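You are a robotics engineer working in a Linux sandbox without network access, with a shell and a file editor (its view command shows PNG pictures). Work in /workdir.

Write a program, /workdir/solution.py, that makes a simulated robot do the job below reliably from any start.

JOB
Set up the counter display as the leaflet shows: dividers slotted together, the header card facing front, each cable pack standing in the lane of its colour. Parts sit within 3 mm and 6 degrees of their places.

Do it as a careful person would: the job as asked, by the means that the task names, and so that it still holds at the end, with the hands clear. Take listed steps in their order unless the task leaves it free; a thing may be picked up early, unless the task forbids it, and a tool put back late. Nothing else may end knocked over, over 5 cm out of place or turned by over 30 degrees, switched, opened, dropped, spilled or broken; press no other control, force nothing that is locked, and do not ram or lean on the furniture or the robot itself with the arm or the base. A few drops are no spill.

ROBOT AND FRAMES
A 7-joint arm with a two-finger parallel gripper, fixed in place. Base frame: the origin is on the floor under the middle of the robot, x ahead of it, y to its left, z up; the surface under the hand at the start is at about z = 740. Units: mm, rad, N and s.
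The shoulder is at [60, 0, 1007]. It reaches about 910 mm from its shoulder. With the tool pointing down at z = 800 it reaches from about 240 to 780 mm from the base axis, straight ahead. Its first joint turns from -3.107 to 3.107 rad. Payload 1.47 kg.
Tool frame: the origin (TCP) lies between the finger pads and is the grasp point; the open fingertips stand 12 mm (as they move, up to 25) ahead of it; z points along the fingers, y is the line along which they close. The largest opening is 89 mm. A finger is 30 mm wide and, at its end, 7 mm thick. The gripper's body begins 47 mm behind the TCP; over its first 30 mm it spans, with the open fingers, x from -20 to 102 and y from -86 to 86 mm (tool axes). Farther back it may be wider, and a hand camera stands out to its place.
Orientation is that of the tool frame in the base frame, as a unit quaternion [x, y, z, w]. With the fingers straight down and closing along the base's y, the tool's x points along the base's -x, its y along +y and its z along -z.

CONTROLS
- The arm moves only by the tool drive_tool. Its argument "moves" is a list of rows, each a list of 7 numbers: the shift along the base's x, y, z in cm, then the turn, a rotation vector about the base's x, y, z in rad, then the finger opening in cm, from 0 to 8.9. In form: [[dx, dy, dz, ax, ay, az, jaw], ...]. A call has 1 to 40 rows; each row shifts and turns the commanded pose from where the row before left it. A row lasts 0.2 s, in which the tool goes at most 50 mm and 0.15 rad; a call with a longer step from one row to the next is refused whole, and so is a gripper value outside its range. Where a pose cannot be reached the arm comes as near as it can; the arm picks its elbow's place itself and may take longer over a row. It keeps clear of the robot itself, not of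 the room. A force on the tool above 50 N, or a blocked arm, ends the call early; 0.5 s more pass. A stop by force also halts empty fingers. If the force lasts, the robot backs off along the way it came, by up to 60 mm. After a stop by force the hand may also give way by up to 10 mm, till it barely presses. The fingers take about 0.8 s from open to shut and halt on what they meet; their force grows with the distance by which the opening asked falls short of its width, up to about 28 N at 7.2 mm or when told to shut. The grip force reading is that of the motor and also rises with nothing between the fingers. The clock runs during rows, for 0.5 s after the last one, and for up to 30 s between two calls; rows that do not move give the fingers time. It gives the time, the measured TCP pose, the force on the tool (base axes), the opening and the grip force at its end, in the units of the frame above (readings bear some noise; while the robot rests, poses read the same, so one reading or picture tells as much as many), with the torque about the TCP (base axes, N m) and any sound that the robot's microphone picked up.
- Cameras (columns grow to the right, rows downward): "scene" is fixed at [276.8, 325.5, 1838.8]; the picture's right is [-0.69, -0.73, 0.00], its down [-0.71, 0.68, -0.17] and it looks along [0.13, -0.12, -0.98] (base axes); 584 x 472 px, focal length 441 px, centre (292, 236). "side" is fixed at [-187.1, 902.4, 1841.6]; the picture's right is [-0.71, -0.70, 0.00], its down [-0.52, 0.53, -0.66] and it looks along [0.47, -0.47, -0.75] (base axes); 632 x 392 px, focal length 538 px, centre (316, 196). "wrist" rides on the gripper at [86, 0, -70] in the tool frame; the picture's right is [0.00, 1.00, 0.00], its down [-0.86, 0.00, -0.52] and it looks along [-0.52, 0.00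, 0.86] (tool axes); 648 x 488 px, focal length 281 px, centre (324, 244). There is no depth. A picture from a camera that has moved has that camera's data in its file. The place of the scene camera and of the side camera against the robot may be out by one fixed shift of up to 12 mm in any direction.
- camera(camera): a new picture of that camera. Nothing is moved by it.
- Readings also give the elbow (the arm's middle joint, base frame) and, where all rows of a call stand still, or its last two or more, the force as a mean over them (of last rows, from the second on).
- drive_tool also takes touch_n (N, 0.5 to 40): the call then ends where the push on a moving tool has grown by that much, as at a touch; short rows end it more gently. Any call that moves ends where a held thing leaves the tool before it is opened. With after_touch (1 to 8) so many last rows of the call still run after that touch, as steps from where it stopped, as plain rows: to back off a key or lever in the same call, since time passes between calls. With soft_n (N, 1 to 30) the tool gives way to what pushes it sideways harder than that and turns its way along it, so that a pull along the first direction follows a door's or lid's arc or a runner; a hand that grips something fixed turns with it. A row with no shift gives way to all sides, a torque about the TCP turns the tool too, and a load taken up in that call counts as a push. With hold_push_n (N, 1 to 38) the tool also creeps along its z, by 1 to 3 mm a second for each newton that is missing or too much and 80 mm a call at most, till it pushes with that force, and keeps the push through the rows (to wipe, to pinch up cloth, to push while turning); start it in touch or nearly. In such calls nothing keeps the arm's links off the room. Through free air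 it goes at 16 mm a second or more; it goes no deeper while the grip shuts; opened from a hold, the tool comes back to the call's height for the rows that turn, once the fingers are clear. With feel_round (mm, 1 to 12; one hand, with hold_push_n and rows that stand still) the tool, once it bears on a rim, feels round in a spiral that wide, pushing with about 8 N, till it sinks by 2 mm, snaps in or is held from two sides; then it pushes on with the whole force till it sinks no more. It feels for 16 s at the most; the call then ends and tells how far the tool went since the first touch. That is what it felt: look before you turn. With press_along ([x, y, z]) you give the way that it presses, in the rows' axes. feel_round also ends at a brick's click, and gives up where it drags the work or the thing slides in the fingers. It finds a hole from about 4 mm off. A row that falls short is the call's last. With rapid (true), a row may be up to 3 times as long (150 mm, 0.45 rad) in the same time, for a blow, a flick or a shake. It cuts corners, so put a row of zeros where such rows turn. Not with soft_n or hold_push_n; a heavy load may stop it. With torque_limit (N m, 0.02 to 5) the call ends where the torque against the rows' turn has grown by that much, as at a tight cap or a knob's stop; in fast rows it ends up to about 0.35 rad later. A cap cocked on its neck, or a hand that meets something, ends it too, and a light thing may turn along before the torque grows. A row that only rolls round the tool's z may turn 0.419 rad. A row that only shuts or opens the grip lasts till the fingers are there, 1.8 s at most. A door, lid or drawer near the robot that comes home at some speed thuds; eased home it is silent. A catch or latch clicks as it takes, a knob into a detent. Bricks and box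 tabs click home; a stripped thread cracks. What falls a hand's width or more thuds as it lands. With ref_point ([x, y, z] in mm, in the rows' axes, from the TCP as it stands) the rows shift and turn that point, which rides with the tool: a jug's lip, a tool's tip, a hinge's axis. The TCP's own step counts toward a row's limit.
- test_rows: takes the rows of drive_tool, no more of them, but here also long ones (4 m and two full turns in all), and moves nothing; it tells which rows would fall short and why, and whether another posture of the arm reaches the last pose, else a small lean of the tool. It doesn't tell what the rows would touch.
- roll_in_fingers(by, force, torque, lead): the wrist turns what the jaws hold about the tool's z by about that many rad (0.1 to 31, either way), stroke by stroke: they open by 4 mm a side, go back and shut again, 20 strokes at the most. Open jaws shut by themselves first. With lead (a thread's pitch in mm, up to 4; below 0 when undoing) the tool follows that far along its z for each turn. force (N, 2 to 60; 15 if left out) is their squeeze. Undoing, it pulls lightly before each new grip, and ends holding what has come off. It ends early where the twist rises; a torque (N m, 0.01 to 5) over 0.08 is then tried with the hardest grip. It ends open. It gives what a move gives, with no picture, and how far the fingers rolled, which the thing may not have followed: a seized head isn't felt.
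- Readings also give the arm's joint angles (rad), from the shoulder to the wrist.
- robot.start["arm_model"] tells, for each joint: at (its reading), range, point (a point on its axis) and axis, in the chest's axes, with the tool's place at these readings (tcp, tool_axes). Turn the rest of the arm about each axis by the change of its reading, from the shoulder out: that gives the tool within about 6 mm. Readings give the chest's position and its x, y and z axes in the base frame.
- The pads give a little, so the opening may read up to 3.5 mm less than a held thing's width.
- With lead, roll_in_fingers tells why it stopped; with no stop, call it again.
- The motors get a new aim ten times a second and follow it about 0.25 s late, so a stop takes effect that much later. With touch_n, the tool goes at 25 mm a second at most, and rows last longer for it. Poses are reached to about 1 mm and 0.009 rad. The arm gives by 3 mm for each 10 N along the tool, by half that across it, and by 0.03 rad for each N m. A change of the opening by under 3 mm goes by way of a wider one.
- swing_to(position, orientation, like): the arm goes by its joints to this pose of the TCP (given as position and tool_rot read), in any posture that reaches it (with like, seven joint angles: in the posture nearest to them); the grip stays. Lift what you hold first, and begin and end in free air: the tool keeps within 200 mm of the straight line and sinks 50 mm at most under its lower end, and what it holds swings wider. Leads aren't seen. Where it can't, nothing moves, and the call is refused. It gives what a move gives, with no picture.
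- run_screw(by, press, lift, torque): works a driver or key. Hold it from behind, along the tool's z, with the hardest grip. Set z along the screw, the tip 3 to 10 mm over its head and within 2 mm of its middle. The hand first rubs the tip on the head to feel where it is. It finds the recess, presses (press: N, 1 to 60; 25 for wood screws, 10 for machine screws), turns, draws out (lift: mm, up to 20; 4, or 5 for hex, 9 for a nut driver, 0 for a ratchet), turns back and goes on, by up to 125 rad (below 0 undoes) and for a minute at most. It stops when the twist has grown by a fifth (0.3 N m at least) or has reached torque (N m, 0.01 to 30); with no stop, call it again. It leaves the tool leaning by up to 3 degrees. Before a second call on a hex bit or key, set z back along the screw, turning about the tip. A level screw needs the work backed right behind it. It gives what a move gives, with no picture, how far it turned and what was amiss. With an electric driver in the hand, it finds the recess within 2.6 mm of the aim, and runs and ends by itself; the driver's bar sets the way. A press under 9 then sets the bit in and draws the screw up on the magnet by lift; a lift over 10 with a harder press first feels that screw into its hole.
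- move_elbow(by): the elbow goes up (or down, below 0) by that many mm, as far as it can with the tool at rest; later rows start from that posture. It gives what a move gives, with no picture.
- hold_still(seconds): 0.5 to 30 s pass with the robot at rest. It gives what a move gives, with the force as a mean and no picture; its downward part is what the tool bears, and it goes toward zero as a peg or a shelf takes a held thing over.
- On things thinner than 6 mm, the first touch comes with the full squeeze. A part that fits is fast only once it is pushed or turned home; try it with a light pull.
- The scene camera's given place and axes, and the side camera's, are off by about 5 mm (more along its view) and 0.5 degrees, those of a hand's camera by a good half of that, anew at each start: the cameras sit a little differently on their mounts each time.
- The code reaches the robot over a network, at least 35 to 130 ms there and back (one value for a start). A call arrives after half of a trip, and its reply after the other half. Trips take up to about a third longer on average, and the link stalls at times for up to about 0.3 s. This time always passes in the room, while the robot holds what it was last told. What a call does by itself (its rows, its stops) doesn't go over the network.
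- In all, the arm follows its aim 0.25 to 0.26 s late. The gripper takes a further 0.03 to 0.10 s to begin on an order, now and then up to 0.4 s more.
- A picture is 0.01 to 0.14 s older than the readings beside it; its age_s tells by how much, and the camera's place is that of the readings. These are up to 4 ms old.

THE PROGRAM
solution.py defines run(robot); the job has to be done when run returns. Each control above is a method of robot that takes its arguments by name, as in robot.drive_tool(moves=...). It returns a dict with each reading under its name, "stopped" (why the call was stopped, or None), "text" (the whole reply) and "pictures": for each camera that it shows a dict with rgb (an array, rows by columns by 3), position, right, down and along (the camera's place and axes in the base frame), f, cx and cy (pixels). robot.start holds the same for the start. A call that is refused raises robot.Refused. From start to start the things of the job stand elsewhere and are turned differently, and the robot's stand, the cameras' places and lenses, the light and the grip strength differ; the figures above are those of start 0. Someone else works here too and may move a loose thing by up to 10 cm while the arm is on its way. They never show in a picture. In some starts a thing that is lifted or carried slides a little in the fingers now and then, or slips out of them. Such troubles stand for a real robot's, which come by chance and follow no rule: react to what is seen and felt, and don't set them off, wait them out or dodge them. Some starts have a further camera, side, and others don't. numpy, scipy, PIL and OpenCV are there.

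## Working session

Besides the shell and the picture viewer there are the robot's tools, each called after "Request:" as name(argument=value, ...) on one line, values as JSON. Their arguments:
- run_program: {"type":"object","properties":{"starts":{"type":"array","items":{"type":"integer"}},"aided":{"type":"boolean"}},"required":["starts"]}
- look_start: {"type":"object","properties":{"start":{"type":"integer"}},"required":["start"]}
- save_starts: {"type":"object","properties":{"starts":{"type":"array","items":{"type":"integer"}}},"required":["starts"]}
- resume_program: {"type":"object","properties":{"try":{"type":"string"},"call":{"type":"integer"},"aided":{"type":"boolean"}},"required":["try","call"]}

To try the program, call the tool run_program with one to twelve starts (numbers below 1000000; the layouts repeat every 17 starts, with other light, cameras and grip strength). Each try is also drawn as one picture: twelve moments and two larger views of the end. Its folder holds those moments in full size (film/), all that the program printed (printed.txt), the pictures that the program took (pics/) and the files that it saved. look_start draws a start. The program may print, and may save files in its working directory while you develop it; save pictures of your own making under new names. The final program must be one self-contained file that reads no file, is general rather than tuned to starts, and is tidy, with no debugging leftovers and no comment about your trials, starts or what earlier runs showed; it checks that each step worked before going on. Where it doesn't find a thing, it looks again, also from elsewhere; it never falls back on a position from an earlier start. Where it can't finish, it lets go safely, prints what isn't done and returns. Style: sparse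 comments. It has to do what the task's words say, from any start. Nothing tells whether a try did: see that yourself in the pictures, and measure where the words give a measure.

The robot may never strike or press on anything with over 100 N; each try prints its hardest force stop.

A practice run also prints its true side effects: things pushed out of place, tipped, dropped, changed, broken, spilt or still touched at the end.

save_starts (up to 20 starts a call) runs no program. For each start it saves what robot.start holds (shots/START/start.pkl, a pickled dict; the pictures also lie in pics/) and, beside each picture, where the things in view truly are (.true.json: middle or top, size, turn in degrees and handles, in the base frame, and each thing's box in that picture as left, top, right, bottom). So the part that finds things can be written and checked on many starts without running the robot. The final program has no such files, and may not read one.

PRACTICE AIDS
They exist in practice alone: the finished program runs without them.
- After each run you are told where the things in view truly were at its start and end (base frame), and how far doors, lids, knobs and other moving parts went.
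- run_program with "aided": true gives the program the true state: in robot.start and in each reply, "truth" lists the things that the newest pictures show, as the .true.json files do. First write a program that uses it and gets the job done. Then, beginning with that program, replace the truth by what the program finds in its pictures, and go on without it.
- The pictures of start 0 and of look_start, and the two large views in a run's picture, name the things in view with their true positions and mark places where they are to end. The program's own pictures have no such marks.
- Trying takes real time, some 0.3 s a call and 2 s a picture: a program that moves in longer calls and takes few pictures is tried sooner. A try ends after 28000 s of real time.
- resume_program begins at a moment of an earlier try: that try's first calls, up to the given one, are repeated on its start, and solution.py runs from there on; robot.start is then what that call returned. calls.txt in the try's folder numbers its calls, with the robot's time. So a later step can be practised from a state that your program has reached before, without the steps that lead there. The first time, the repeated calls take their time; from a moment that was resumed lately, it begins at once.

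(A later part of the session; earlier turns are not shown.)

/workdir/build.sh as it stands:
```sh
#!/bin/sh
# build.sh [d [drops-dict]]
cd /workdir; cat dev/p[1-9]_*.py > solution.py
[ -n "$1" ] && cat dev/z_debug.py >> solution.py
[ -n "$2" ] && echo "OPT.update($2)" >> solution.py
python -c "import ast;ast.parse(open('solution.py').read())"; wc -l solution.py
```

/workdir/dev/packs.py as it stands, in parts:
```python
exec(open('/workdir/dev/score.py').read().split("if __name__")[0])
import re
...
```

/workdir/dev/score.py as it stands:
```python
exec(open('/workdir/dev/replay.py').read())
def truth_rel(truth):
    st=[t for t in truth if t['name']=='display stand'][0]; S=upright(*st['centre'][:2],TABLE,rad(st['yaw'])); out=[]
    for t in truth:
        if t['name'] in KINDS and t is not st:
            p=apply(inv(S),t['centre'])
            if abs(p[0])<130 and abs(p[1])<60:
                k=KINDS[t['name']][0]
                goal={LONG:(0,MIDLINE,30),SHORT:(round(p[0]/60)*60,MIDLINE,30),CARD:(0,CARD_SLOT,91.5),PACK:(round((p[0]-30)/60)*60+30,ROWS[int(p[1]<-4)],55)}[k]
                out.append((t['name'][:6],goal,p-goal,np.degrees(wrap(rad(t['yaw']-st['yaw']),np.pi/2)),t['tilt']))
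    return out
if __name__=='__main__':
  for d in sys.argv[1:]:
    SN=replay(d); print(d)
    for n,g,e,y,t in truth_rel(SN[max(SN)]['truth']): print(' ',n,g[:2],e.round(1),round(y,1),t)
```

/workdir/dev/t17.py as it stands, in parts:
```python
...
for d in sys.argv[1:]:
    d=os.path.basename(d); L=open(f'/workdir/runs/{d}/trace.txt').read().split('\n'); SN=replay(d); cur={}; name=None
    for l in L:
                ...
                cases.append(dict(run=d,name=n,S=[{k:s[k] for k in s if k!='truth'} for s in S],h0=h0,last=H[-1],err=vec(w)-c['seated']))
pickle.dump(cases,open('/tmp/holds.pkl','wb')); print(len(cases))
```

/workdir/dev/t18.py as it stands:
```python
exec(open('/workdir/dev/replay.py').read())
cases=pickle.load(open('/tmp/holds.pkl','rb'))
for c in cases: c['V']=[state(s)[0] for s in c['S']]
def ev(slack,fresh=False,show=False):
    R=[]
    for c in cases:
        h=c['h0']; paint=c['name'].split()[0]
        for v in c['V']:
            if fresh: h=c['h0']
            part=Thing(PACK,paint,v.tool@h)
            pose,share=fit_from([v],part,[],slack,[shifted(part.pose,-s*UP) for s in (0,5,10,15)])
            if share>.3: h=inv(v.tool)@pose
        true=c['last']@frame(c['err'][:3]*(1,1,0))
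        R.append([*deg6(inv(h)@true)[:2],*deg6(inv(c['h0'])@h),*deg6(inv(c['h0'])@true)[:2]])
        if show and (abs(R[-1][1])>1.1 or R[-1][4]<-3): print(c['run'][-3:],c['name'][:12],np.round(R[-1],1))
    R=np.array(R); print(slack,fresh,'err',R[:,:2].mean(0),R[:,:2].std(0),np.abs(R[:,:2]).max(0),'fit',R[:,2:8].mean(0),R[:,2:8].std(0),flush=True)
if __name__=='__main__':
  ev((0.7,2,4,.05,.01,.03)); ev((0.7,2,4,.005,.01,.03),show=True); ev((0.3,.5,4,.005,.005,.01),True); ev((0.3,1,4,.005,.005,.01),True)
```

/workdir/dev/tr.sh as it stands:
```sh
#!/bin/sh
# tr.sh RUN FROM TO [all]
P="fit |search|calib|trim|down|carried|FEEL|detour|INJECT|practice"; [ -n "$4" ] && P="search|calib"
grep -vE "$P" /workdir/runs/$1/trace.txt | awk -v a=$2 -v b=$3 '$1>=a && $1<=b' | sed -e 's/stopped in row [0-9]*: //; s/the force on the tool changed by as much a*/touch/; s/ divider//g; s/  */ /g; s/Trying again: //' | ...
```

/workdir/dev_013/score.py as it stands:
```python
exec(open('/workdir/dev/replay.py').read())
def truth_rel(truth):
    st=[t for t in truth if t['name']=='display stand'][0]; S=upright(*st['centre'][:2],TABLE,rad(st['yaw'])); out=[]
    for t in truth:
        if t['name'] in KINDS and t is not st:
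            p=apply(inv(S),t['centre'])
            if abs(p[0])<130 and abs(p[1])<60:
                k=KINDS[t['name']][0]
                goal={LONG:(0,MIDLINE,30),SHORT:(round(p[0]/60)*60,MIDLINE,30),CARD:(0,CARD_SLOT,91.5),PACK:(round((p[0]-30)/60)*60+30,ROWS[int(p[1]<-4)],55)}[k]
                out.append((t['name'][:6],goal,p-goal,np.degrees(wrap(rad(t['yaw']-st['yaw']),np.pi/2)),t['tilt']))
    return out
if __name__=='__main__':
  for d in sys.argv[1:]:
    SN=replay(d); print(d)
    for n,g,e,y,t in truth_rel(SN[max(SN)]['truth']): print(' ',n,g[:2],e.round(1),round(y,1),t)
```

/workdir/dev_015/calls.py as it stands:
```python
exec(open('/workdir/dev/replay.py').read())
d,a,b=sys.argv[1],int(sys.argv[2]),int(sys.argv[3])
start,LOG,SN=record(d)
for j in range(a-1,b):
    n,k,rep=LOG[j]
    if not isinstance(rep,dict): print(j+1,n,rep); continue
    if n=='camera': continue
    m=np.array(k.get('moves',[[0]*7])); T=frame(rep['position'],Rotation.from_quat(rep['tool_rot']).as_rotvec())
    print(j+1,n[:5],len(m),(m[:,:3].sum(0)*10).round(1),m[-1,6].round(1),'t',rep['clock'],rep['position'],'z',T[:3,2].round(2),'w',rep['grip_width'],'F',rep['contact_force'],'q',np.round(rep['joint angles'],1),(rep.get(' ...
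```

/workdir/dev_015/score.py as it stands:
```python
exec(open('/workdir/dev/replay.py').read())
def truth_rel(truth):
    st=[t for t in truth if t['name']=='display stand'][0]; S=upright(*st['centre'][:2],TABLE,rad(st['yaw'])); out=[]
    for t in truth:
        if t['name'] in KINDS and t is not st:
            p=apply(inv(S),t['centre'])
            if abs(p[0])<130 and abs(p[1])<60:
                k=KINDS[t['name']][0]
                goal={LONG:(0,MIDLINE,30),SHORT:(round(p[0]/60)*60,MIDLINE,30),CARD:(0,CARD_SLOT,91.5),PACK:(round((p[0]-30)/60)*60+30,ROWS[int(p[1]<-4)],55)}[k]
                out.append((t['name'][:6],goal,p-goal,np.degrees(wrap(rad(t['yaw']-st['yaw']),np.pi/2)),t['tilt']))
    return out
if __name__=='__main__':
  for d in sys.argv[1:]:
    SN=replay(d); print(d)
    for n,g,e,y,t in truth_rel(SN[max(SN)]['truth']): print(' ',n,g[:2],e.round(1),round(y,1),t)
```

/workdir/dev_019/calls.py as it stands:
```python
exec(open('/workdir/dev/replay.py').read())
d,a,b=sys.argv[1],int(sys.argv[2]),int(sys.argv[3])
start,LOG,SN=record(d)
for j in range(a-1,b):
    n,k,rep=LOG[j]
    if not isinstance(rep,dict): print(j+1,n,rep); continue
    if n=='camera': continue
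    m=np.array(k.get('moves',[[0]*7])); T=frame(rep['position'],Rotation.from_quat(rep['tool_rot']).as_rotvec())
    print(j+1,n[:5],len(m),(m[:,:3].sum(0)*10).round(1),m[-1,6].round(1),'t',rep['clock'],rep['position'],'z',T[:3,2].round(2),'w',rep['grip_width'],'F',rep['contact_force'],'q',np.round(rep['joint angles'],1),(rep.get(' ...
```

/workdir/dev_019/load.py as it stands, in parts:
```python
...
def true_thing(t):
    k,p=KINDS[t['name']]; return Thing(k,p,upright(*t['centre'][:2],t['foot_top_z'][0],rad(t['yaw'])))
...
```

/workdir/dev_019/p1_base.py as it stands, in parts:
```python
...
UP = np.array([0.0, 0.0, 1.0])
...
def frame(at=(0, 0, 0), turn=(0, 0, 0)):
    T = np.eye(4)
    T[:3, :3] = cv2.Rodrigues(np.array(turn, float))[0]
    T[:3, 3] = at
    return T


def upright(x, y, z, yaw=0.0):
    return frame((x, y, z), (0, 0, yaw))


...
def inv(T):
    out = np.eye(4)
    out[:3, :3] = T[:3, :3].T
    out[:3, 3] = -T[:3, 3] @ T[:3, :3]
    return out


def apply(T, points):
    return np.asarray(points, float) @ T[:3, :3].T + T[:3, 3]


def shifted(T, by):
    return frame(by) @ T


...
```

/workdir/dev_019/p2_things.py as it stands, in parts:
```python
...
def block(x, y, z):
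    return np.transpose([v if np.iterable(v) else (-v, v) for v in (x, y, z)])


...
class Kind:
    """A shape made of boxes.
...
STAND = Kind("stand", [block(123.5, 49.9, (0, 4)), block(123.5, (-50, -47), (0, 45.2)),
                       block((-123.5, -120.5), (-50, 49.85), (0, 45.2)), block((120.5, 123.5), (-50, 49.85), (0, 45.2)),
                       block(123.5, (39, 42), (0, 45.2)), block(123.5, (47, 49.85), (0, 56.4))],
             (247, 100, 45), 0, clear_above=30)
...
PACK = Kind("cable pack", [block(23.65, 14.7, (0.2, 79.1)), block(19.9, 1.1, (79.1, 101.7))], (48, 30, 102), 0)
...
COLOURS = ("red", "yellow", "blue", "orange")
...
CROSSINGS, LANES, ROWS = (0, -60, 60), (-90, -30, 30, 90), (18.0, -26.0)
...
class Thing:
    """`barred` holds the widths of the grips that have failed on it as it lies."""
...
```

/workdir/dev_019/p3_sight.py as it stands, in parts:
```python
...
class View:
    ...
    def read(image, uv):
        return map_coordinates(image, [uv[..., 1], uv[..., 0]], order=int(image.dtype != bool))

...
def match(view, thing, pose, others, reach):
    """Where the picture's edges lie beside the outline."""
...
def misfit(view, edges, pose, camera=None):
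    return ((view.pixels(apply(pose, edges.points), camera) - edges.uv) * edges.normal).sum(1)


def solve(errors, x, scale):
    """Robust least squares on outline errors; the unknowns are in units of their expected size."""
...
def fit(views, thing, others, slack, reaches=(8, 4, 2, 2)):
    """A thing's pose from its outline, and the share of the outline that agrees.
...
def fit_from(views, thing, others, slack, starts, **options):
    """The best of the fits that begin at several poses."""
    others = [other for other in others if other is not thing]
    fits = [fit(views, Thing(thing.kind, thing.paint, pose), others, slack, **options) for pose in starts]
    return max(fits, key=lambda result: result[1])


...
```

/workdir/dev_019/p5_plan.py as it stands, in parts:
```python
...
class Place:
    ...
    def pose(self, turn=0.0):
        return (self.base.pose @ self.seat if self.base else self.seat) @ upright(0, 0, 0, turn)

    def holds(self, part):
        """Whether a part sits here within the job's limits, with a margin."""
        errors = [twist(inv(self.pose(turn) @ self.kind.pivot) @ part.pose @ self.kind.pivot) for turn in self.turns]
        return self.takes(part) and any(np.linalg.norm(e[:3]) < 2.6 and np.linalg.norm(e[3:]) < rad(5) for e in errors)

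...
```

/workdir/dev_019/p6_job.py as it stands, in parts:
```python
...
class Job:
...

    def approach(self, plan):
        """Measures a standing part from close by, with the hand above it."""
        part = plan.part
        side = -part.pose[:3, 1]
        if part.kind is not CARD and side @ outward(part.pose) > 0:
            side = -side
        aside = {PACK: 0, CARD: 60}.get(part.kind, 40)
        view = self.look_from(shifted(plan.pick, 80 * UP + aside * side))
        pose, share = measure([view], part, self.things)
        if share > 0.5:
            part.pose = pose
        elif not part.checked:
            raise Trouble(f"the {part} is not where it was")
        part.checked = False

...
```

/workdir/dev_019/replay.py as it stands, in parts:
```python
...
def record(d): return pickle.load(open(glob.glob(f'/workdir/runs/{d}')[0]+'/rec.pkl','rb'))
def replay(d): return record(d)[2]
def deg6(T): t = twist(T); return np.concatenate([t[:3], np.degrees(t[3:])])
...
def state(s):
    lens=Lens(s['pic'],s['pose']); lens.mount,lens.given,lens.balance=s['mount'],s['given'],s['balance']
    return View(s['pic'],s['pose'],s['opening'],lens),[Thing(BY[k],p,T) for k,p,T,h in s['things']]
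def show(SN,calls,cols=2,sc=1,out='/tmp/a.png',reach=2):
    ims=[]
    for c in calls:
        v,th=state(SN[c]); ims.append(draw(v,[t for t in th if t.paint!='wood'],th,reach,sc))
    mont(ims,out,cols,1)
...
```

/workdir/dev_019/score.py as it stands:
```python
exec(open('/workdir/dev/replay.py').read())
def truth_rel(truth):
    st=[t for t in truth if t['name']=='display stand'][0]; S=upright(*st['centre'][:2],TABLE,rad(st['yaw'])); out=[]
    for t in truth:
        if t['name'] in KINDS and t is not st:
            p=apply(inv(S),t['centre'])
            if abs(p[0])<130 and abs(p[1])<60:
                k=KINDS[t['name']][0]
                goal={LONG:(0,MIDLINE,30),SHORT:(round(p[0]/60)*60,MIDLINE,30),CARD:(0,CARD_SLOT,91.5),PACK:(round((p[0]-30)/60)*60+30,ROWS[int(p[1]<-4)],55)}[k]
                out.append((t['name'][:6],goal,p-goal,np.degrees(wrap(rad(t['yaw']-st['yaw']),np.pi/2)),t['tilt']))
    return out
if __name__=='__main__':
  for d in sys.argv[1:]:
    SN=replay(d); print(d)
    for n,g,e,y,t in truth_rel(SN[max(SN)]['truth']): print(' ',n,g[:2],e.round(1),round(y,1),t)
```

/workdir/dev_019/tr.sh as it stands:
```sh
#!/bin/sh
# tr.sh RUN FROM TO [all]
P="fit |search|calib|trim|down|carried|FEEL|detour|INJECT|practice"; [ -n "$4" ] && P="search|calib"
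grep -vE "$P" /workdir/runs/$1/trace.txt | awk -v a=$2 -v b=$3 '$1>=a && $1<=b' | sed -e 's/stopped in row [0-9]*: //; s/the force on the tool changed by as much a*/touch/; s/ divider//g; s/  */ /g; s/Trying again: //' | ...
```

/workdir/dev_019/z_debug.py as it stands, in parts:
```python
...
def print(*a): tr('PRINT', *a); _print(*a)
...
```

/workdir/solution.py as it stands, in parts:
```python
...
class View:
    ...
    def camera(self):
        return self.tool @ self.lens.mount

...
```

```bash
cd /workdir && python dev/calls.py 019_start121 523 536 60 | cut -c1-210; sh dev/tr.sh 019_start121 522 536 all; cat > /tmp/s.py <<'E'
exec(open('/workdir/dev/replay.py').read())
SN=replay('019_start121')
for k in (515,525,534,536):
    print(k,[(t['name'][:6],t['centre'],t['yaw']) for t in SN[k]['truth'] if t['name'][:3] in ('dis','hea','blu')])
show(SN,[525,534])
E
python /tmp/s.py
```

```text
523 swing 1 [0 0 0] 0 t 926.4 [491.6, 88.1, 1080.1] z [-0.34 -0.02 -0.94] w 46.0 F [-0.3, 0.3, -0.4] q [ 0.2  0.2 -0.1  1.5  0.1  1.8  0.1]  
524 drive 10 [   0.    0. -150.] 8.9 t 929.0 [490.7, 88.7, 929.8] z [-0.34 -0.02 -0.94] w 88.4 F [0.1, -0.7, -0.5] q [ 0.2  0.2 -0.1  1.8  0.1  1.4  0.1]  
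526 drive 4 [  0.6  -0.3 -35.2] 5.2 t 930.6 [491.0, 86.9, 894.4] z [-0.34 -0.02 -0.94] w 52.4 F [0.6, 0.2, -0.6] q [ 0.2  0.3 -0.1  1.9  0.1  1.3  0.1]  
527 drive 9 [  0.   0. -45.] 5.2 t 932.9 [492.0, 87.9, 850.3] z [-0.34 -0.02 -0.94] w 52.4 F [0.8, 0.0, -0.6] q [0.2 0.3 0.  2.  0.  1.2 0.1]  
528 drive 1 [0. 0. 0.] 2.8 t 933.9 [492.1, 88.0, 850.5] z [-0.34 -0.02 -0.94] w 39.2 F [0.0, -0.6, 0.1] q [0.2 0.3 0.  2.  0.  1.2 0.1]  
529 drive 4 [ 0.  0. 30.] 2.8 t 935.3 [491.9, 87.7, 878.3] z [-0.34 -0.02 -0.94] w 39.2 F [0.3, 0.5, -1.0] q [0.2 0.3 0.  1.9 0.  1.3 0.1]  
530 drive 13 [  0.    0.  175.9] 2.8 t 938.8 [491.9, 89.2, 1055.4] z [-0.34 -0.02 -0.94] w 39.2 F [-0.3, -0.2, -1.0] q [0.2 0.2 0.  1.5 0.  1.8 0.1]  
531 swing 1 [0 0 0] 0 t 940.4 [462.4, 149.7, 1059.2] z [-0.12 -0.13 -0.98] w 39.2 F [0.2, -0.3, -0.6] q [ 0.3 -0.   0.1  1.8 -0.1  1.6 -0.7]  
532 swing 1 [0 0 0] 0 t 942.0 [417.5, 200.7, 1059.5] z [ 0.12 -0.14 -0.98] w 39.2 F [-0.3, -0.1, 0.0] q [ 0.5 -0.3  0.1  2.1 -0.2  1.3 -1.4]  
533 swing 1 [0 0 0] 0 t 943.6 [362.2, 237.7, 1055.2] z [ 0.34 -0.04 -0.94] w 39.2 F [0.5, -0.1, -1.2] q [ 0.8 -0.5  0.   2.3 -0.3  1.1 -2.1]  
535 drive 11 [  43.8   -5.2 -126.8] 2.8 t 947.2 [406.4, 231.9, 929.4] z [ 0.35 -0.04 -0.94] w 39.2 F [-0.6, -0.7, -0.5] q [ 0.7 -0.3 -0.   2.5 -0.4  0.7 -2. ]  
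522 PLAN blue pack, front row | blue cable pack [483. 88. 791.] tilts 20 20 w 40 to [416. 231. 796.] [-0. 0. 1.]
525 fit blue cable pack 0.98 [-0.3 -0.6 -0.2 0. 0. 0.1]
527 trim [ 0.1 0.2 -0.9 -0. -0.1 0.2]
528 held 39.20 [ 0.2 0.1 -1.1 -0.2 -0.1 0.1]
533 carried 205
534 fit blue cable pack 0.82 [ 0.4 0.4 -1.6 -0.4 -0.3 0.3]
534 fit stand 0.94 [ 0.2 0.3 0. 0. -0. -0. ]
536 fit blue cable pack 0.96 [ 0. -0.2 0.5 0.3 -0. 0.1]
536 fit stand 0.75 [ 0.1 0.4 -0. -0. 0. -0.1]
536 trim [ 0.1 -0.3 1.3 0.4 -0. 0.3]
515 [('displa', [446.0, 258.0, 769.0], -96.0), ('header', [490.0, 253.0, 831.0], -96.0), ('blue c', [461.0, 225.0, 795.0], -96.0), ('blue c', [483.0, 88.0, 791.0], -86.0)]
525 [('displa', [446.0, 258.0, 769.0], -96.0), ('header', [490.0, 253.0, 831.0], -96.0), ('blue c', [461.0, 225.0, 795.0], -96.0), ('blue c', [483.0, 88.0, 791.0], -86.0)]
534 [('displa', [446.0, 258.0, 769.0], -96.0), ('header', [490.0, 252.0, 831.0], -96.0), ('blue c', [461.0, 223.0, 795.0], -96.0), ('blue c', [371.0, 237.0, 996.0], 84.0)]
536 [('displa', [446.0, 258.0, 769.0], -96.0), ('header', [490.0, 252.0, 831.0], -96.0), ('blue c', [461.0, 223.0, 795.0], -96.0), ('blue c', [416.0, 231.0, 870.0], 84.0)]
```

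View /tmp/a.png

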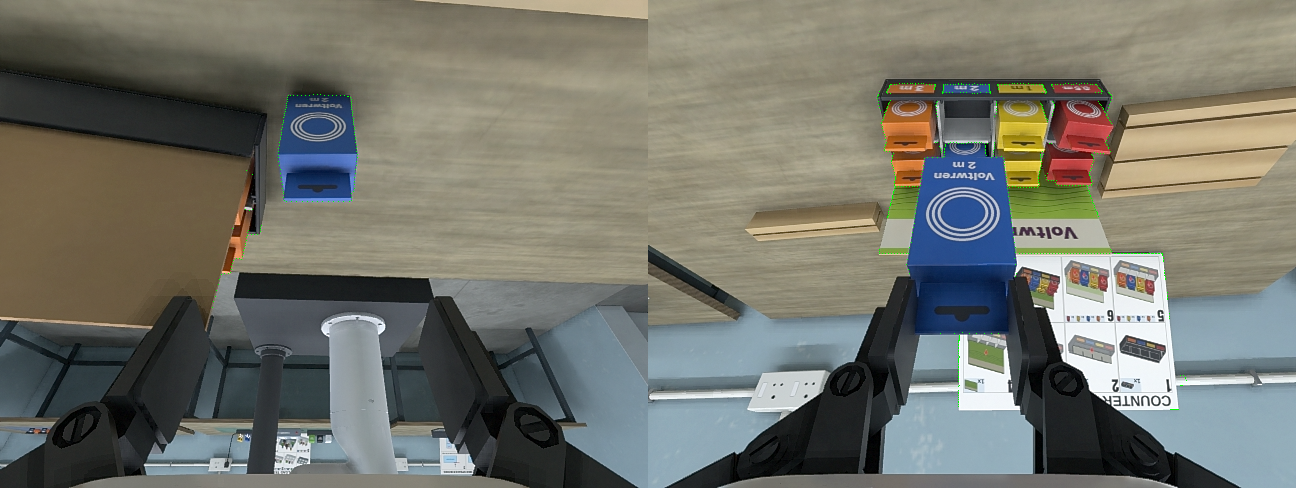

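```bash
cd /workdir && cat > /tmp/s.py <<'E'
exec(open('/workdir/dev/replay.py').read())
start,LOG,SN=record('019_start121')
print(len(LOG)); calls=[(n,k) for n,k,r in LOG[522:533]]
src='''import numpy as np
CALLS=%r
def run(robot):
    last=None
    for n,k in CALLS:
        if n=='camera': continue
        parts=[dict(k,moves=k['moves'][i:i+3]) for i in range(0,len(k['moves']),3)] if n=='drive_tool' else [k]
        for k in parts:
            r=getattr(robot,n)(**k)
            t=[(*q['centre'][:2],q['yaw'],q['tilt']) for q in robot.camera(camera='scene')['truth']+robot.camera(camera='wrist')['truth'] if q['name'][:3] in ('red','hea','dis')]
            t=sorted(set(t)); print(n[:5],r['position'],r['contact_force'],t if t!=last else ''); last=t
''' % calls
open('/workdir/solution.py','w').write(src)
E
python /tmp/s.py; grep -n "" runs/019_start121/calls.txt | sed -n '520,545p' | tr '\n' ';'; grep -c INJECT runs/019_start121/trace.txt; grep -n "practice" runs/019_start121/trace.txt | cut -c1-30
```

```text
829
520:520 918.5 s drive_tool;521:521 920.3 s drive_tool;522:522 922.5 s drive_tool;523:523 926.4 s swing_to;524:524 929.0 s drive_tool;525:525 929.0 s camera;526:526 930.6 s drive_tool;527:527 932.9 s drive_tool;528:528 933.9 s drive_tool;529:529 935.3 s drive_tool;530:530 938.8 s drive_tool;531:531 940.4 s swing_to;532:532 942.0 s swing_to;533:533 943.6 s swing_to;534:534 943.6 s camera;535:535 947.2 s drive_tool;536:536 947.3 s camera;537:537 951.4 s drive_tool;538:538 954.6 s drive_tool;539:539 955.3 s drive_tool;540:540 961.9 s drive_tool;541:541 962.9 s drive_tool;542:542 964.6 s drive_tool;543:543 966.8 s drive_tool;544:544 968.2 s swing_to;545:545 970.2 s drive_tool;2
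242:559    stop: practice: the
```

Request:
resume_program(try="019_start121", call=522, aided=true)

```text
start 121: the program ran to its end; ended at 946 s after 63 calls; force stops 0; side effects: show blue1 is still touched; picture: runs/021_start121/film.png
truly, at the start (base frame, mm): display stand middle [444.0, 258.0, 769.0], turned -97.0 degrees; long divider middle [510.0, 530.0, 770.0], turned -90.0 degrees; short divider middle [460.0, 590.0, 770.0], turned -90.0 degrees; short divider middle [460.0, 470.0, 770.0], turned -90.0 degrees; short divider middle [560.0, 530.0, 770.0], turned -90.0 degrees; header card middle [579.0, -50.0, 831.0], turned -90.0 degrees; red cable pack middle [447.0, -12.0, 791.0], turned -97.0 degrees; red cable pack middle [364.0, -17.0, 791.0], turned -44.0 degrees; yellow cable pack middle [406.0, 59.0, 791.0], turned -79.0 degrees; yellow cable pack middle [467.0, -122.0, 791.0], turned -75.0 degrees; blue cable pack middle [307.0, -187.0, 791.0], turned -51.0 degrees; blue cable pack middle [483.0, 88.0, 791.0], turned -86.0 degrees; orange cable pack middle [505.0, -30.0, 791.0], turned -89.0 degrees; orange cable pack middle [294.0, -32.0, 791.0], turned -72.0 degrees
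truly, at the end (base frame, mm): display stand middle [445.0, 256.0, 769.0], turned -97.0 degrees; long divider middle [441.0, 257.0, 770.0], turned -97.0 degrees; short divider middle [435.0, 197.0, 770.0], turned 173.0 degrees; short divider middle [441.0, 257.0, 770.0], turned 173.0 degrees; short divider middle [449.0, 317.0, 770.0], turned 173.0 degrees; header card middle [490.0, 248.0, 837.0], turned -97.0 degrees; red cable pack middle [427.0, 352.0, 795.0], turned 84.0 degrees; red cable pack middle [473.0, 346.0, 795.0], turned 84.0 degrees; yellow cable pack middle [422.0, 291.0, 795.0], turned 83.0 degrees; yellow cable pack middle [466.0, 286.0, 795.0], turned -94.0 degrees; blue cable pack middle [460.0, 226.0, 795.0], turned -96.0 degrees; blue cable pack middle [371.0, 236.0, 997.0], turned 83.0 degrees; orange cable pack middle [451.0, 168.0, 795.0], turned 85.0 degrees; orange cable pack middle [408.0, 170.0, 795.0], turned 82.0 degrees
swing [491.1, 87.9, 1079.3] [0.4, -0.2, -0.1] [(427.0, 352.0, 84.0, 0), (445.0, 257.0, -97.0, 0), (473.0, 346.0, 84.0, 0), (489.0, 252.0, -97.0, 0)]
drive [489.9, 88.9, 1034.9] [-0.5, 0.1, -0.7] 
drive [490.3, 88.6, 989.3] [-0.1, 0.1, -0.5] 
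drive [490.6, 88.7, 945.2] [0.0, -0.8, 0.1] 
drive [491.1, 88.4, 930.6] [0.0, 0.1, 0.0] 
drive [492.3, 88.8, 903.1] [0.4, 0.4, 0.4] [(427.0, 352.0, 84.0, 0), (445.0, 256.0, -97.0, 0), (473.0, 346.0, 84.0, 0), (490.0, 248.0, -97.0, 3)]
drive [491.8, 87.8, 893.5] [-0.2, -0.4, -0.1] 
drive [491.8, 87.2, 879.2] [-0.4, 0.3, 0.3] 
drive [491.6, 88.5, 864.8] [1.4, -0.3, 0.5] 
drive [491.5, 88.9, 849.3] [-0.1, 0.3, 0.5] 
drive [491.6, 88.6, 849.5] [0.4, -0.4, -0.1] 
drive [490.9, 88.6, 870.9] [-0.5, -0.1, -0.4] 
drive [491.8, 87.8, 879.5] [-0.7, -0.1, -0.9] 
drive [491.6, 87.9, 924.2] [-1.0, -0.7, -0.6] 
drive [490.8, 88.4, 968.1] [0.5, -0.4, -0.8] 
drive [490.4, 88.1, 1014.2] [0.7, 0.6, -0.7] 
drive [491.6, 87.9, 1060.4] [0.1, 0.3, -1.2] 
drive [491.7, 87.8, 1055.9] [-0.2, -0.3, -1.3] 
swing [462.4, 148.8, 1058.3] [-0.3, 0.3, -0.2] 
swing [417.6, 200.2, 1058.4] [-0.5, -1.0, -0.7] 
swing [363.0, 237.3, 1054.9] [0.6, -0.9, -0.6]
```

```bash
cd /workdir && ./build.sh
cat > dev/t19.py <<'E'
exec(open('/workdir/dev/replay.py').read())
import re
rows=[]
def add(kind,v,t,others):
    e=match(v,t,t.pose,others,3)
    if len(e.uv)<12: return
    r=misfit(v,e,t.pose); p=e.points; tab=(np.abs(p[:,0])<21)&(np.abs(p[:,1])<2)&(p[:,2]>79); B=PACK.boxes
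    on=lambda a,val:np.isclose(np.abs(p[:,a]),val)
    D=[(~tab&on(0,B[0,1,0]),0),(~tab&on(1,B[0,1,1]),1),(on(2,B[0,0,2]),2),(~tab&on(2,B[0,1,2]),2),(tab&on(0,B[1,1,0]),0),(tab&on(1,B[1,1,1]),1),(on(2,B[1,1,2]),2)]
    J=[(misfit(v,replace(e,points=p+np.outer(m*np.sign(p[:,a]),np.eye(3)[a])),t.pose)-r) for m,a in D]
    N=[misfit(v,e,t.pose@frame(u))-r for u in np.eye(3)]+[misfit(v,e,t.pose@frame(turn=(0,0,.017)))-r]
    rows.append((kind,t.paint,r,np.transpose(J),np.transpose(N)))
for d in sys.argv[1:]:
    d=os.path.basename(d); SN=replay(d)
    for k,s in SN.items():
        if not s.get('truth') or k<80 or any(q[3] for q in s['things']) or 'mount' not in s: continue
        try: v,th=state(s)
        except KeyError: continue
        T=[true_thing(q) for q in s['truth'] if 'pack' in q['name'] and q['tilt']<1]
        for t in T: t.pose[2,3]=744 if t.pose[2,3]>742 else 740
        others=[t for t in th if t.kind is not PACK]+T
        for t in T:
            dist=np.linalg.norm(v.camera[:3,3]-t.middle)
            if dist<330: add('inspect' if t.pose[2,3]>742 else 'approach',v,t,others)
for c in pickle.load(open('/tmp/holds.pkl','rb')):
    if deg6(inv(c['h0'])@c['last'])[2]>-3.5:
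        for s in c['S']: v=state(s)[0]; add('hand',v,Thing(PACK,c['name'].split()[0],v.tool@c['h0']),[])
pickle.dump(rows,open('/tmp/packrows.pkl','wb')); print(len(rows))
E
python dev/t19.py runs/019_* runs/015_*
cat > dev/t20.py <<'E'
import pickle,numpy as np
np.set_printoptions(precision=2,suppress=True,linewidth=200)
rows=pickle.load(open('/tmp/packrows.pkl','rb')); C=['red','yellow','blue','orange']
def sol(rows,col=True):
    H=np.eye(11)*np.r_[[1]*7,[1 if col else 1e6]*4]; g=np.zeros(11); x=np.zeros(11)
    for kind,paint,r,J,N in rows:
        m=np.abs(r)<2.2; A=np.c_[J,np.outer(np.ones(len(r)),[paint==c for c in C])][m]; r=r[m]; N=N[m]
        W=np.linalg.inv(np.eye(len(r))*.5**2*max(len(r)/20,1)+N@np.diag([.5,.5,.3,.4])**2@N.T)
        H+=A.T@W@A; g-=A.T@W@r
    return np.linalg.solve(H,g),np.sqrt(np.diag(np.linalg.inv(H)))
print('halfw halfd foot bodytop tabw tabt tabtop | px bias r y b o')
for k in ('approach','inspect','hand',None):
    R=[r for r in rows if k in(None,r[0])]; print(k,len(R),*sol(R)); print('   no colour',sol(R,False)[0][:7])
E
python dev/t20.py
```

```text
1659 solution.py
2438
halfw halfd foot bodytop tabw tabt tabtop | px bias r y b o
approach 1439 [-0.02 -0.04 -0.11 -1.33 -0.24  0.14 -0.31  0.11  0.26  0.15  0.28] [0.01 0.01 0.04 0.03 0.02 0.01 0.03 0.02 0.02 0.02 0.02]
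   no colour [ 0.1   0.08 -0.32 -1.26 -0.13  0.24 -0.23]
inspect 861 [-0.15 -0.27 -0.05 -1.7  -0.41 -0.04 -0.52  0.63  0.56  0.55  0.81] [0.02 0.02 0.99 0.03 0.02 0.02 0.03 0.03 0.03 0.03 0.03]
   no colour [ 0.31  0.13 -0.06 -1.38 -0.01  0.33 -0.23]
hand 138 [-0.52  0.5   0.47 -1.17  0.    0.3  -0.43 -0.14  0.12  0.39  0.24] [0.1  0.35 0.63 0.33 1.   0.43 0.24 0.1  0.1  0.1  0.1 ]
   no colour [-0.45  0.5   0.3  -1.17  0.   -0.17 -0.12]
None 2438 [-0.22 -0.22 -0.28 -1.48 -0.39 -0.01 -0.4   0.42  0.52  0.45  0.62] [0.01 0.01 0.03 0.02 0.01 0.01 0.02 0.01 0.01 0.01 0.01]
   no colour [ 0.09  0.1  -0.77 -1.28 -0.09  0.27 -0.28]
```

```bash
cd /workdir && cat > /tmp/s.py <<'E'
exec(open('/workdir/dev/t18.py').read().split("def ev")[0])
def ev(boxes,slack=(0.7,2,4,.05,.01,.03)):
    K=Kind("cable pack",boxes,(48,30,102),0); R=[]
    for c in cases:
        v=c['V'][-1]; part=Thing(K,c['name'].split()[0],v.tool@c['h0'])
        pose,share=fit_from([v],part,[],slack,[shifted(part.pose,-s*UP) for s in (0,5,10)])
        R.append(deg6(inv(part.pose)@pose))
    R=np.array(R); m=R[:,2]>-3.3
    print(m.sum(),R[m].mean(0),R[m].std(0),[(c[0],R[m&[q['name'].startswith(c) for q in cases]].mean(0)[1:4].round(1)) for c in COLOURS],flush=True); return R[~m]
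ev([block(23.7,14.8,(0,77.8)),block(19.8,1.3,(77.8,101.45))])
ev([block(23.7,14.8,(0.5,77.8)),block(19.8,1.0,(77.8,101.2))])
print(ev([block(23.5,14.8,(0.5,77.8)),block(19.8,1.0,(77.8,101.2))]).round(1))
print(ev([block(23.5,14.8,(0.5,77.8)),block(19.8,1.0,(77.8,101.2))],(0.5,2,4,0,0,.02)).round(1))
E
python /tmp/s.py
```

```text
69 [ 0.09  0.52 -1.43 -1.01 -0.1   0.02] [0.46 0.54 0.69 0.47 0.3  0.36] [('r', array([ 0.8, -2. , -1.4])), ('y', array([ 0.5, -1.4, -1.1])), ('b', array([ 0.2, -0.9, -0.6])), ('o', array([ 0.4, -1.2, -0.8]))]
69 [ 0.09  0.07 -1.26 -1.49 -0.1   0.01] [0.46 0.55 0.73 0.5  0.31 0.35] [('r', array([ 0.4, -1.9, -1.9])), ('y', array([ 0.1, -1.2, -1.7])), ('b', array([-0.2, -0.7, -1.1])), ('o', array([-0.1, -1.1, -1.3]))]
69 [ 0.09 -0.22 -0.61 -1.   -0.1   0.01] [0.46 0.53 0.67 0.47 0.3  0.36] [('r', array([ 0.1, -1.1, -1.4])), ('y', array([-0.2, -0.6, -1.1])), ('b', array([-0.5, -0.1, -0.6])), ('o', array([-0.4, -0.4, -0.8]))]
[[-0.  -0.3 -4.9  0.1  0.1 -0.1]
 [-0.1  2.6 -6.7 -0.3  0.   0.2]
 [ 0.   0.8 -3.8 -0.2 -0.   0.1]
 [-0.1 -0.2 -6.8 -0.6  0.1  0. ]
 [-0.1 -0.6 -6.9 -0.7 -0.   0.1]
 [-0.2  4.6 -7.1  1.1  0.1  0.3]]
63 [-0.    0.17 -0.68 -0.   -0.    0.01] [0.22 0.56 1.26 0.   0.   0.47] [('r', array([ 0.8, -2. ,  0. ])), ('y', array([ 0.2, -0.7, -0. ])), ('b', array([-0.4,  0.3, -0. ])), ('o', array([-0. , -0.3,  0. ]))]
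[[-0.   1.3 -3.3 -0.   0.  -0.1]
 [ 0.1 -0.3 -5.  -0.   0.  -0.2]
 [ 0.1  3.1 -4.3  0.   0.   0.1]
 [-0.1  2.6 -6.5  0.   0.   0.3]
 [-0.1  0.7 -3.6 -0.  -0.   0.3]
 [-0.1 -0.1 -6.3  0.  -0.   0.3]
 [ 0.1  2.6 -3.5  0.   0.  -0.4]
 [-0.2 -0.4 -6.4  0.   0.   0.2]
 [ 0.1  1.5 -3.4 -0.  -0.   0.9]
 [-0.1  4.6 -8.1  0.  -0.   0.2]
 [ 0.1  1.3 -4.3 -0.   0.   0.9]
 [-0.1  1.7 -4.  -0.  -0.   0.1]]
```

```bash
cd /workdir && cat > dev/t21.py <<'E'
exec(open('/workdir/dev/score.py').read().split("if __name__")[0])
import re
sets=[]
for d in sys.argv[1:]:
    d=os.path.basename(d); SN=replay(d); L=open(f'/workdir/runs/{d}/trace.txt').read().split('\n')
    for n in sorted({int(l.split()[0]) for l in L if 'INSPECT' in l and 'pack' in l}):
        ks=sorted(k for k in SN if k<=n)[-2:]; sets.append([SN[k] for k in ks])
def ev(boxes):
    K=Kind("cable pack",boxes,(48,30,102),0); R=[]
    for S in sets:
        V=[state(s)[0] for s in S]; th=state(S[-1])[1]; st=[t for t in th if t.kind is STAND][0]
        for t in th:
            if t.kind is PACK: t.kind=K
        TR=[r for r in truth_rel(S[-1]['truth']) if r[0][:3] in('red','yel','blu','ora')]
        for n,g,e,y,tilt in TR:
            c=[t for t in th if t.kind is K and np.linalg.norm(apply(inv(st.pose),t.middle)-g)<6]
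            if c and tilt<2:
                t=c[0]; t.pose=st.pose@upright(*g[:2],4); pose,share=fit(V,t,th,(2,2,0,0,0,.03)); t.pose=pose
                f=deg6(inv(st.pose@upright(*g[:2],4))@pose); R.append([f[0]-e[0],f[1]-e[1],f[5]-y,g[1],share,f[0],f[1],*e[:2]])
    R=np.array(R)
    for y in ROWS: r=R[R[:,3]==y]; print(y,len(r),'meas-true',r[:,:3].mean(0),r[:,:3].std(0),'share',r[:,4].mean().round(2),r[:,4].min().round(2),'meas',r[:,5:7].mean(0),r[:,5:7].std(0),'true',r[:,7:].mean(0),r[:,7:].std(0),flush=True)
ev(PACK.boxes); ev([block(23.65,14.8,(0,77.8)),block(19.8,1.3,(77.8,101.4))]); ev([block(23.75,14.8,(0,77.8)),block(19.85,1.2,(77.8,101.3))])
E
python dev/t21.py runs/019_*
```

```text
18.0 92 meas-true [-0.   -0.05  0.22] [0.45 0.73 0.79] share 0.82 0.6 meas [ 0.05 -0.49] [0.68 0.95] true [ 0.05 -0.45] [0.78 1.16]
-26.0 56 meas-true [ 0.15 -0.57  0.82] [0.48 0.63 1.26] share 0.83 0.64 meas [-0.05 -1.02] [0.98 0.83] true [-0.2  -0.45] [0.97 0.95]
18.0 92 meas-true [0.02 0.06 0.06] [0.48 0.76 0.6 ] share 0.84 0.59 meas [ 0.07 -0.38] [0.7  0.96] true [ 0.05 -0.45] [0.78 1.16]
-26.0 56 meas-true [ 0.15 -0.41  0.74] [0.45 0.67 1.28] share 0.86 0.63 meas [-0.05 -0.85] [0.97 0.82] true [-0.2  -0.45] [0.97 0.95]
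18.0 92 meas-true [0.02 0.17 0.08] [0.47 0.76 0.55] share 0.85 0.58 meas [ 0.07 -0.28] [0.69 0.95] true [ 0.05 -0.45] [0.78 1.16]
-26.0 56 meas-true [ 0.16 -0.32  0.71] [0.46 0.64 1.15] share 0.87 0.62 meas [-0.05 -0.77] [0.96 0.79] true [-0.2  -0.45] [0.97 0.95]
```

```bash
cd /workdir && cat > dev/cards.py <<'E'
exec(open('/workdir/dev/score.py').read().split("if __name__")[0])
out=[]
for d in sys.argv[1:]:
    d=os.path.basename(d)
    try: SN=replay(d); R=truth_rel(SN[max(SN)]['truth'])
    except Exception: continue
    out+=[f"{d[-3:]}: {r[2][1]:.1f}/{r[4]}" for r in R if r[0][:3]=='hea' and r[4]<5]
print(', '.join(out))
E
python dev/cards.py runs/013_* runs/014_* runs/015_* runs/018_* runs/019_*; sh dev/tr.sh 019_start126 150 2000 | cut -c1-140 | head -70
```

```text
t19: 1.0/1, t28: -0.0/0, t33: -0.2/0, t34: -0.1/0, t44: -1.3/0, t49: -0.6/0, t19: -1.1/1, t33: 0.4/0, t34: 0.9/0, t44: -1.9/1, t52: -0.8/0, t55: -0.0/0, t58: -0.5/0, t59: -0.6/1, t64: -0.3/0, t65: 0.9/1, 106: -1.8/1, 119: -0.1/0, 120: -0.8/0, 121: 1.1/1, 122: -1.9/1, 123: -0.0/0, 124: 0.1/0, 126: 1.4/1, 127: -0.4/0, 128: -1.2/0, 132: -0.3/0
152 REVIEW long [506.2 351. 862.7] up [100. -3. -0.] TRUE [0.8 0. 0.3] 90
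152 PLAN long | long [506. 351. 863.] tilts 55 35 w 3 to [449. 156. 770.] [ 0. -0. 1.]
158 held 2.90 [ 0.2 -0.8 -0.4 0. 0.1 0. ]
185 stop: touch [0.4 0.3 0.7] [446.5 161.3 796.9]
185 seated [ 0.4 -0.8 -0.4 -0.3 -0.1 -0. ] w 2.90
195 INSPECT long True [ 0.5 -0.1 0. 0. 0. -0. ]
195 PLAN short at -60 mm | short [458. 490. 769.] tilts 10 10 w 3 to [423. 211. 770.] [0. 0. 1.]
202 held 2.70 [-0.2 0.1 -0.1 0. 0.2 0. ]
227 seated [ 0.2 0.7 19.4 -0. -0.2 -0.1] w 2.70
230 PLAN short at 0 mm | short [459. 370. 770.] tilts 10 10 w 3 to [449. 157. 770.] [0. 0. 1.]
236 held 3.00 [-0.2 0.1 -0. -0.2 -0.3 0. ]
265 seated [ 0.2 -0.2 21.5 -0.2 0.2 0.2] w 3.00
268 PLAN short at 60 mm | short [559. 431. 769.] tilts 10 10 w 3 to [476. 104. 770.] [0. 0. 1.]
274 held 2.70 [ 0.1 -0.2 -0.7 -0.1 -0.1 0.1]
302 seated [ 0.3 0.2 22.8 -0. -0.1 0. ] w 2.70
312 INSPECT long True [-0.4 -0.1 -0. 0. -0. 0. ]
312 INSPECT short at 0 mm True [-0.2 0.3 -0. -0. -0. -0.5]
312 INSPECT short at -60 mm True [-0.1 0.3 0. -0. -0. -0.2]
312 INSPECT short at 60 mm True [ 0.3 0.3 0. -0. -0. -0.1]
312 PLAN header card | header card [ 578. -149. 832.] tilts 10 10 w 3 to [494. 177. 832.] [-0. 0. 1.]
319 held 2.60 [-0.2 -0.5 0.3 -0.2 -0.1 0.1]
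322 PRINT the part slipped out.
324 seated [248.6 -32.5 76.5 0.5 -0.1 -25.1] w 0.00
342 LOCATE header card 4 0.68 [ 519.2 -124.7 841. ] up [ 1. 100. -1.] TRUE [-0.2 0.7 2. ] 90
358 LOCATE header card 4 0.77 [ 520.2 -124.2 843. ] up [ -0. 100. 1.] TRUE [-1.2 0.2 0. ] 90
358 LOCATE red cable pack 4 0.24 [728.3 301.3 800.1] up [ 37. 91. -20.] TRUE [-208.3 -465.3 -9.1] 0
374 LOCATE red cable pack 4 0.14 [736.2 296. 796.3] up [-66. 72. 21.] TRUE [-216.2 -460. -5.3] 0
374 REVIEW header card [ 520.2 -124.2 843. ] up [ -0. 100. 1.] TRUE [-1.2 0.2 0. ] 90
374 PLAN aside holder | header card [ 520. -124. 843.] tilts 90 45 w 3 to [ 578. -149. 832.] [0. 0. 1.]
382 held 2.50 [-0.4 -0.1 0.4 0.2 0.3 0.1]
406 CATCH [-1.3 -0.2 3.2 -0.2 0.2 -0.2] [0.5 0.2 1.6] [-28. -12. 7.]
407 stop: it sank and bears again, or is held from t [0.2 0.1 1. ] [581.7 -44.6 871.7]
407 seated [ 0. -1.6 -2.6 1.1 -0.7 -0.2] w 2.50
425 PLAN header card | header card [ 582. -151. 830.] tilts 10 10 w 3 to [494. 177. 832.] [-0. 0. 1.]
432 held 2.50 [-0.3 -0.2 0.6 -0.1 0.2 0.1]
463 seated [ 0.2 0.5 -1.4 -0. -0. -0.3] w 2.50
473 INSPECT header card False [-0.1 -2.7 0. 2. 0. -0. ]
473 PLAN header card | header card [491. 176. 832.] tilts 10 10 w 3 to [493. 177. 832.] [-0. 0. 1.]
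480 held 2.70 [-0.4 0.1 -0.1 0.1 -0.1 0. ]
508 stop: touch [-0.2 0.5 1.4] [494.2 178. 913.4]
508 seated [0.3 1.2 0.1 0.1 0. 0.1] w 2.70
518 INSPECT header card True [-0.2 0.1 -0. -0.5 -0. 0.1]
518 BELIEF [26.1 11.3]
518 PLAN orange pack, back row | orange cable pack [ 457. -186. 791.] tilts 11 11 w 40 to [510. 85. 795.] [ 0. -0. 1.]
527 PRINT the orange cable pack was not gripped.
543 LOCATE orange cable pack 4 1.07 [ 430.6 -196.8 790.4] up [ 0. 0. 100.] TRUE [-0.6 -0.2 0.6] 0
559 LOCATE orange cable pack 4 1.08 [ 430.3 -196.6 790.3] up [ 0. 0. 100.] TRUE [-0.3 -0.4 0.7] 0
559 PLAN orange pack, back row | orange cable pack [ 430. -197. 790.] tilts 11 11 w 40 to [510. 85. 795.] [ 0. -0. 1.]
566 held 39.20 [ 0.1 0.1 -0.6 0. 0.1 -0.2]
577 seated [ 0.1 -0.1 -1.6 0.2 0.1 -0.1] w 39.20
580 PLAN red pack, back row | red cable pack [ 318. -162. 791.] tilts 20 20 w 40 to [431. 246. 795.] [-0. 0. 1.]
586 held 38.60 [-0.1 0.1 0.1 -0.1 -0.1 0.2]
590 stop: the held thing left the tool; the commanded pose is now the [0.3 1.5 1. ] [ 373.4 -108.5 982.7]
590 PRINT the part slipped out.
592 seated [ 287.5 -202.7 129.2 -5. 9.4 -170.6] w 28.00
610 LOCATE red cable pack 4 0.93 [ 366.6 -100.7 790.5] up [ 0. 0. 100.] TRUE [ 0.4 -0.3 0.5] 0
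626 LOCATE red cable pack 4 0.90 [ 366.5 -100.6 790.2] up [ -0. -0. 100.] TRUE [ 0.5 -0.4 0.8] 0
626 LOCATE yellow cable pack 4 1.02 [400.9 -2.5 755. ] up [ 0. -100. -0.] TRUE [ 0.1 -0.5 -0. ] 90
642 LOCATE yellow cable pack 4 1.00 [400.6 -2.6 754.5] up [ -0. 100. 0.] TRUE [ 0.4 -0.4 0.5] 90
642 REVIEW yellow cable pack [400.6 -2.6 754.5] up [ -0. 100. 0.] TRUE [ 0.4 -0.4 0.5] 90
642 PLAN red pack, back row | red cable pack [ 367. -101. 790.] tilts 20 20 w 40 to [431. 246. 795.] [ 0. -0. 1.]
649 held 39.10 [-0.1 -0.1 -0.5 -0.2 -0.1 -0.1]
667 seated [-0.3 -0.9 -1.6 -0.2 0.2 0.4] w 39.10
670 PLAN blue pack, back row | blue cable pack [516. -67. 790.] tilts 20 20 w 40 to [484. 139. 795.] [ 0. -0. 1.]
677 held 39.30 [ 0.2 -0.1 -0.5 0. -0.4 0.2]
688 stop: touch [0.4 0.4 1. ] [474.1 132.7 853.3]
688 seated [-0. 0.1 -1.2 0.2 -0.1 -0.1] w 39.30
691 PLAN yellow pack, back row | yellow cable pack [ 531. -304. 791.] tilts 24 24 w 40 to [458. 192. 795.] [ 0. -0. 1.]
697 held 39.00 [ 0.2 0.4 -0.9 0.1 0.1 -0.1]
713 stop: touch [ 0.4 -0.9 -1.3] [446.3 185.8 890.9]
```

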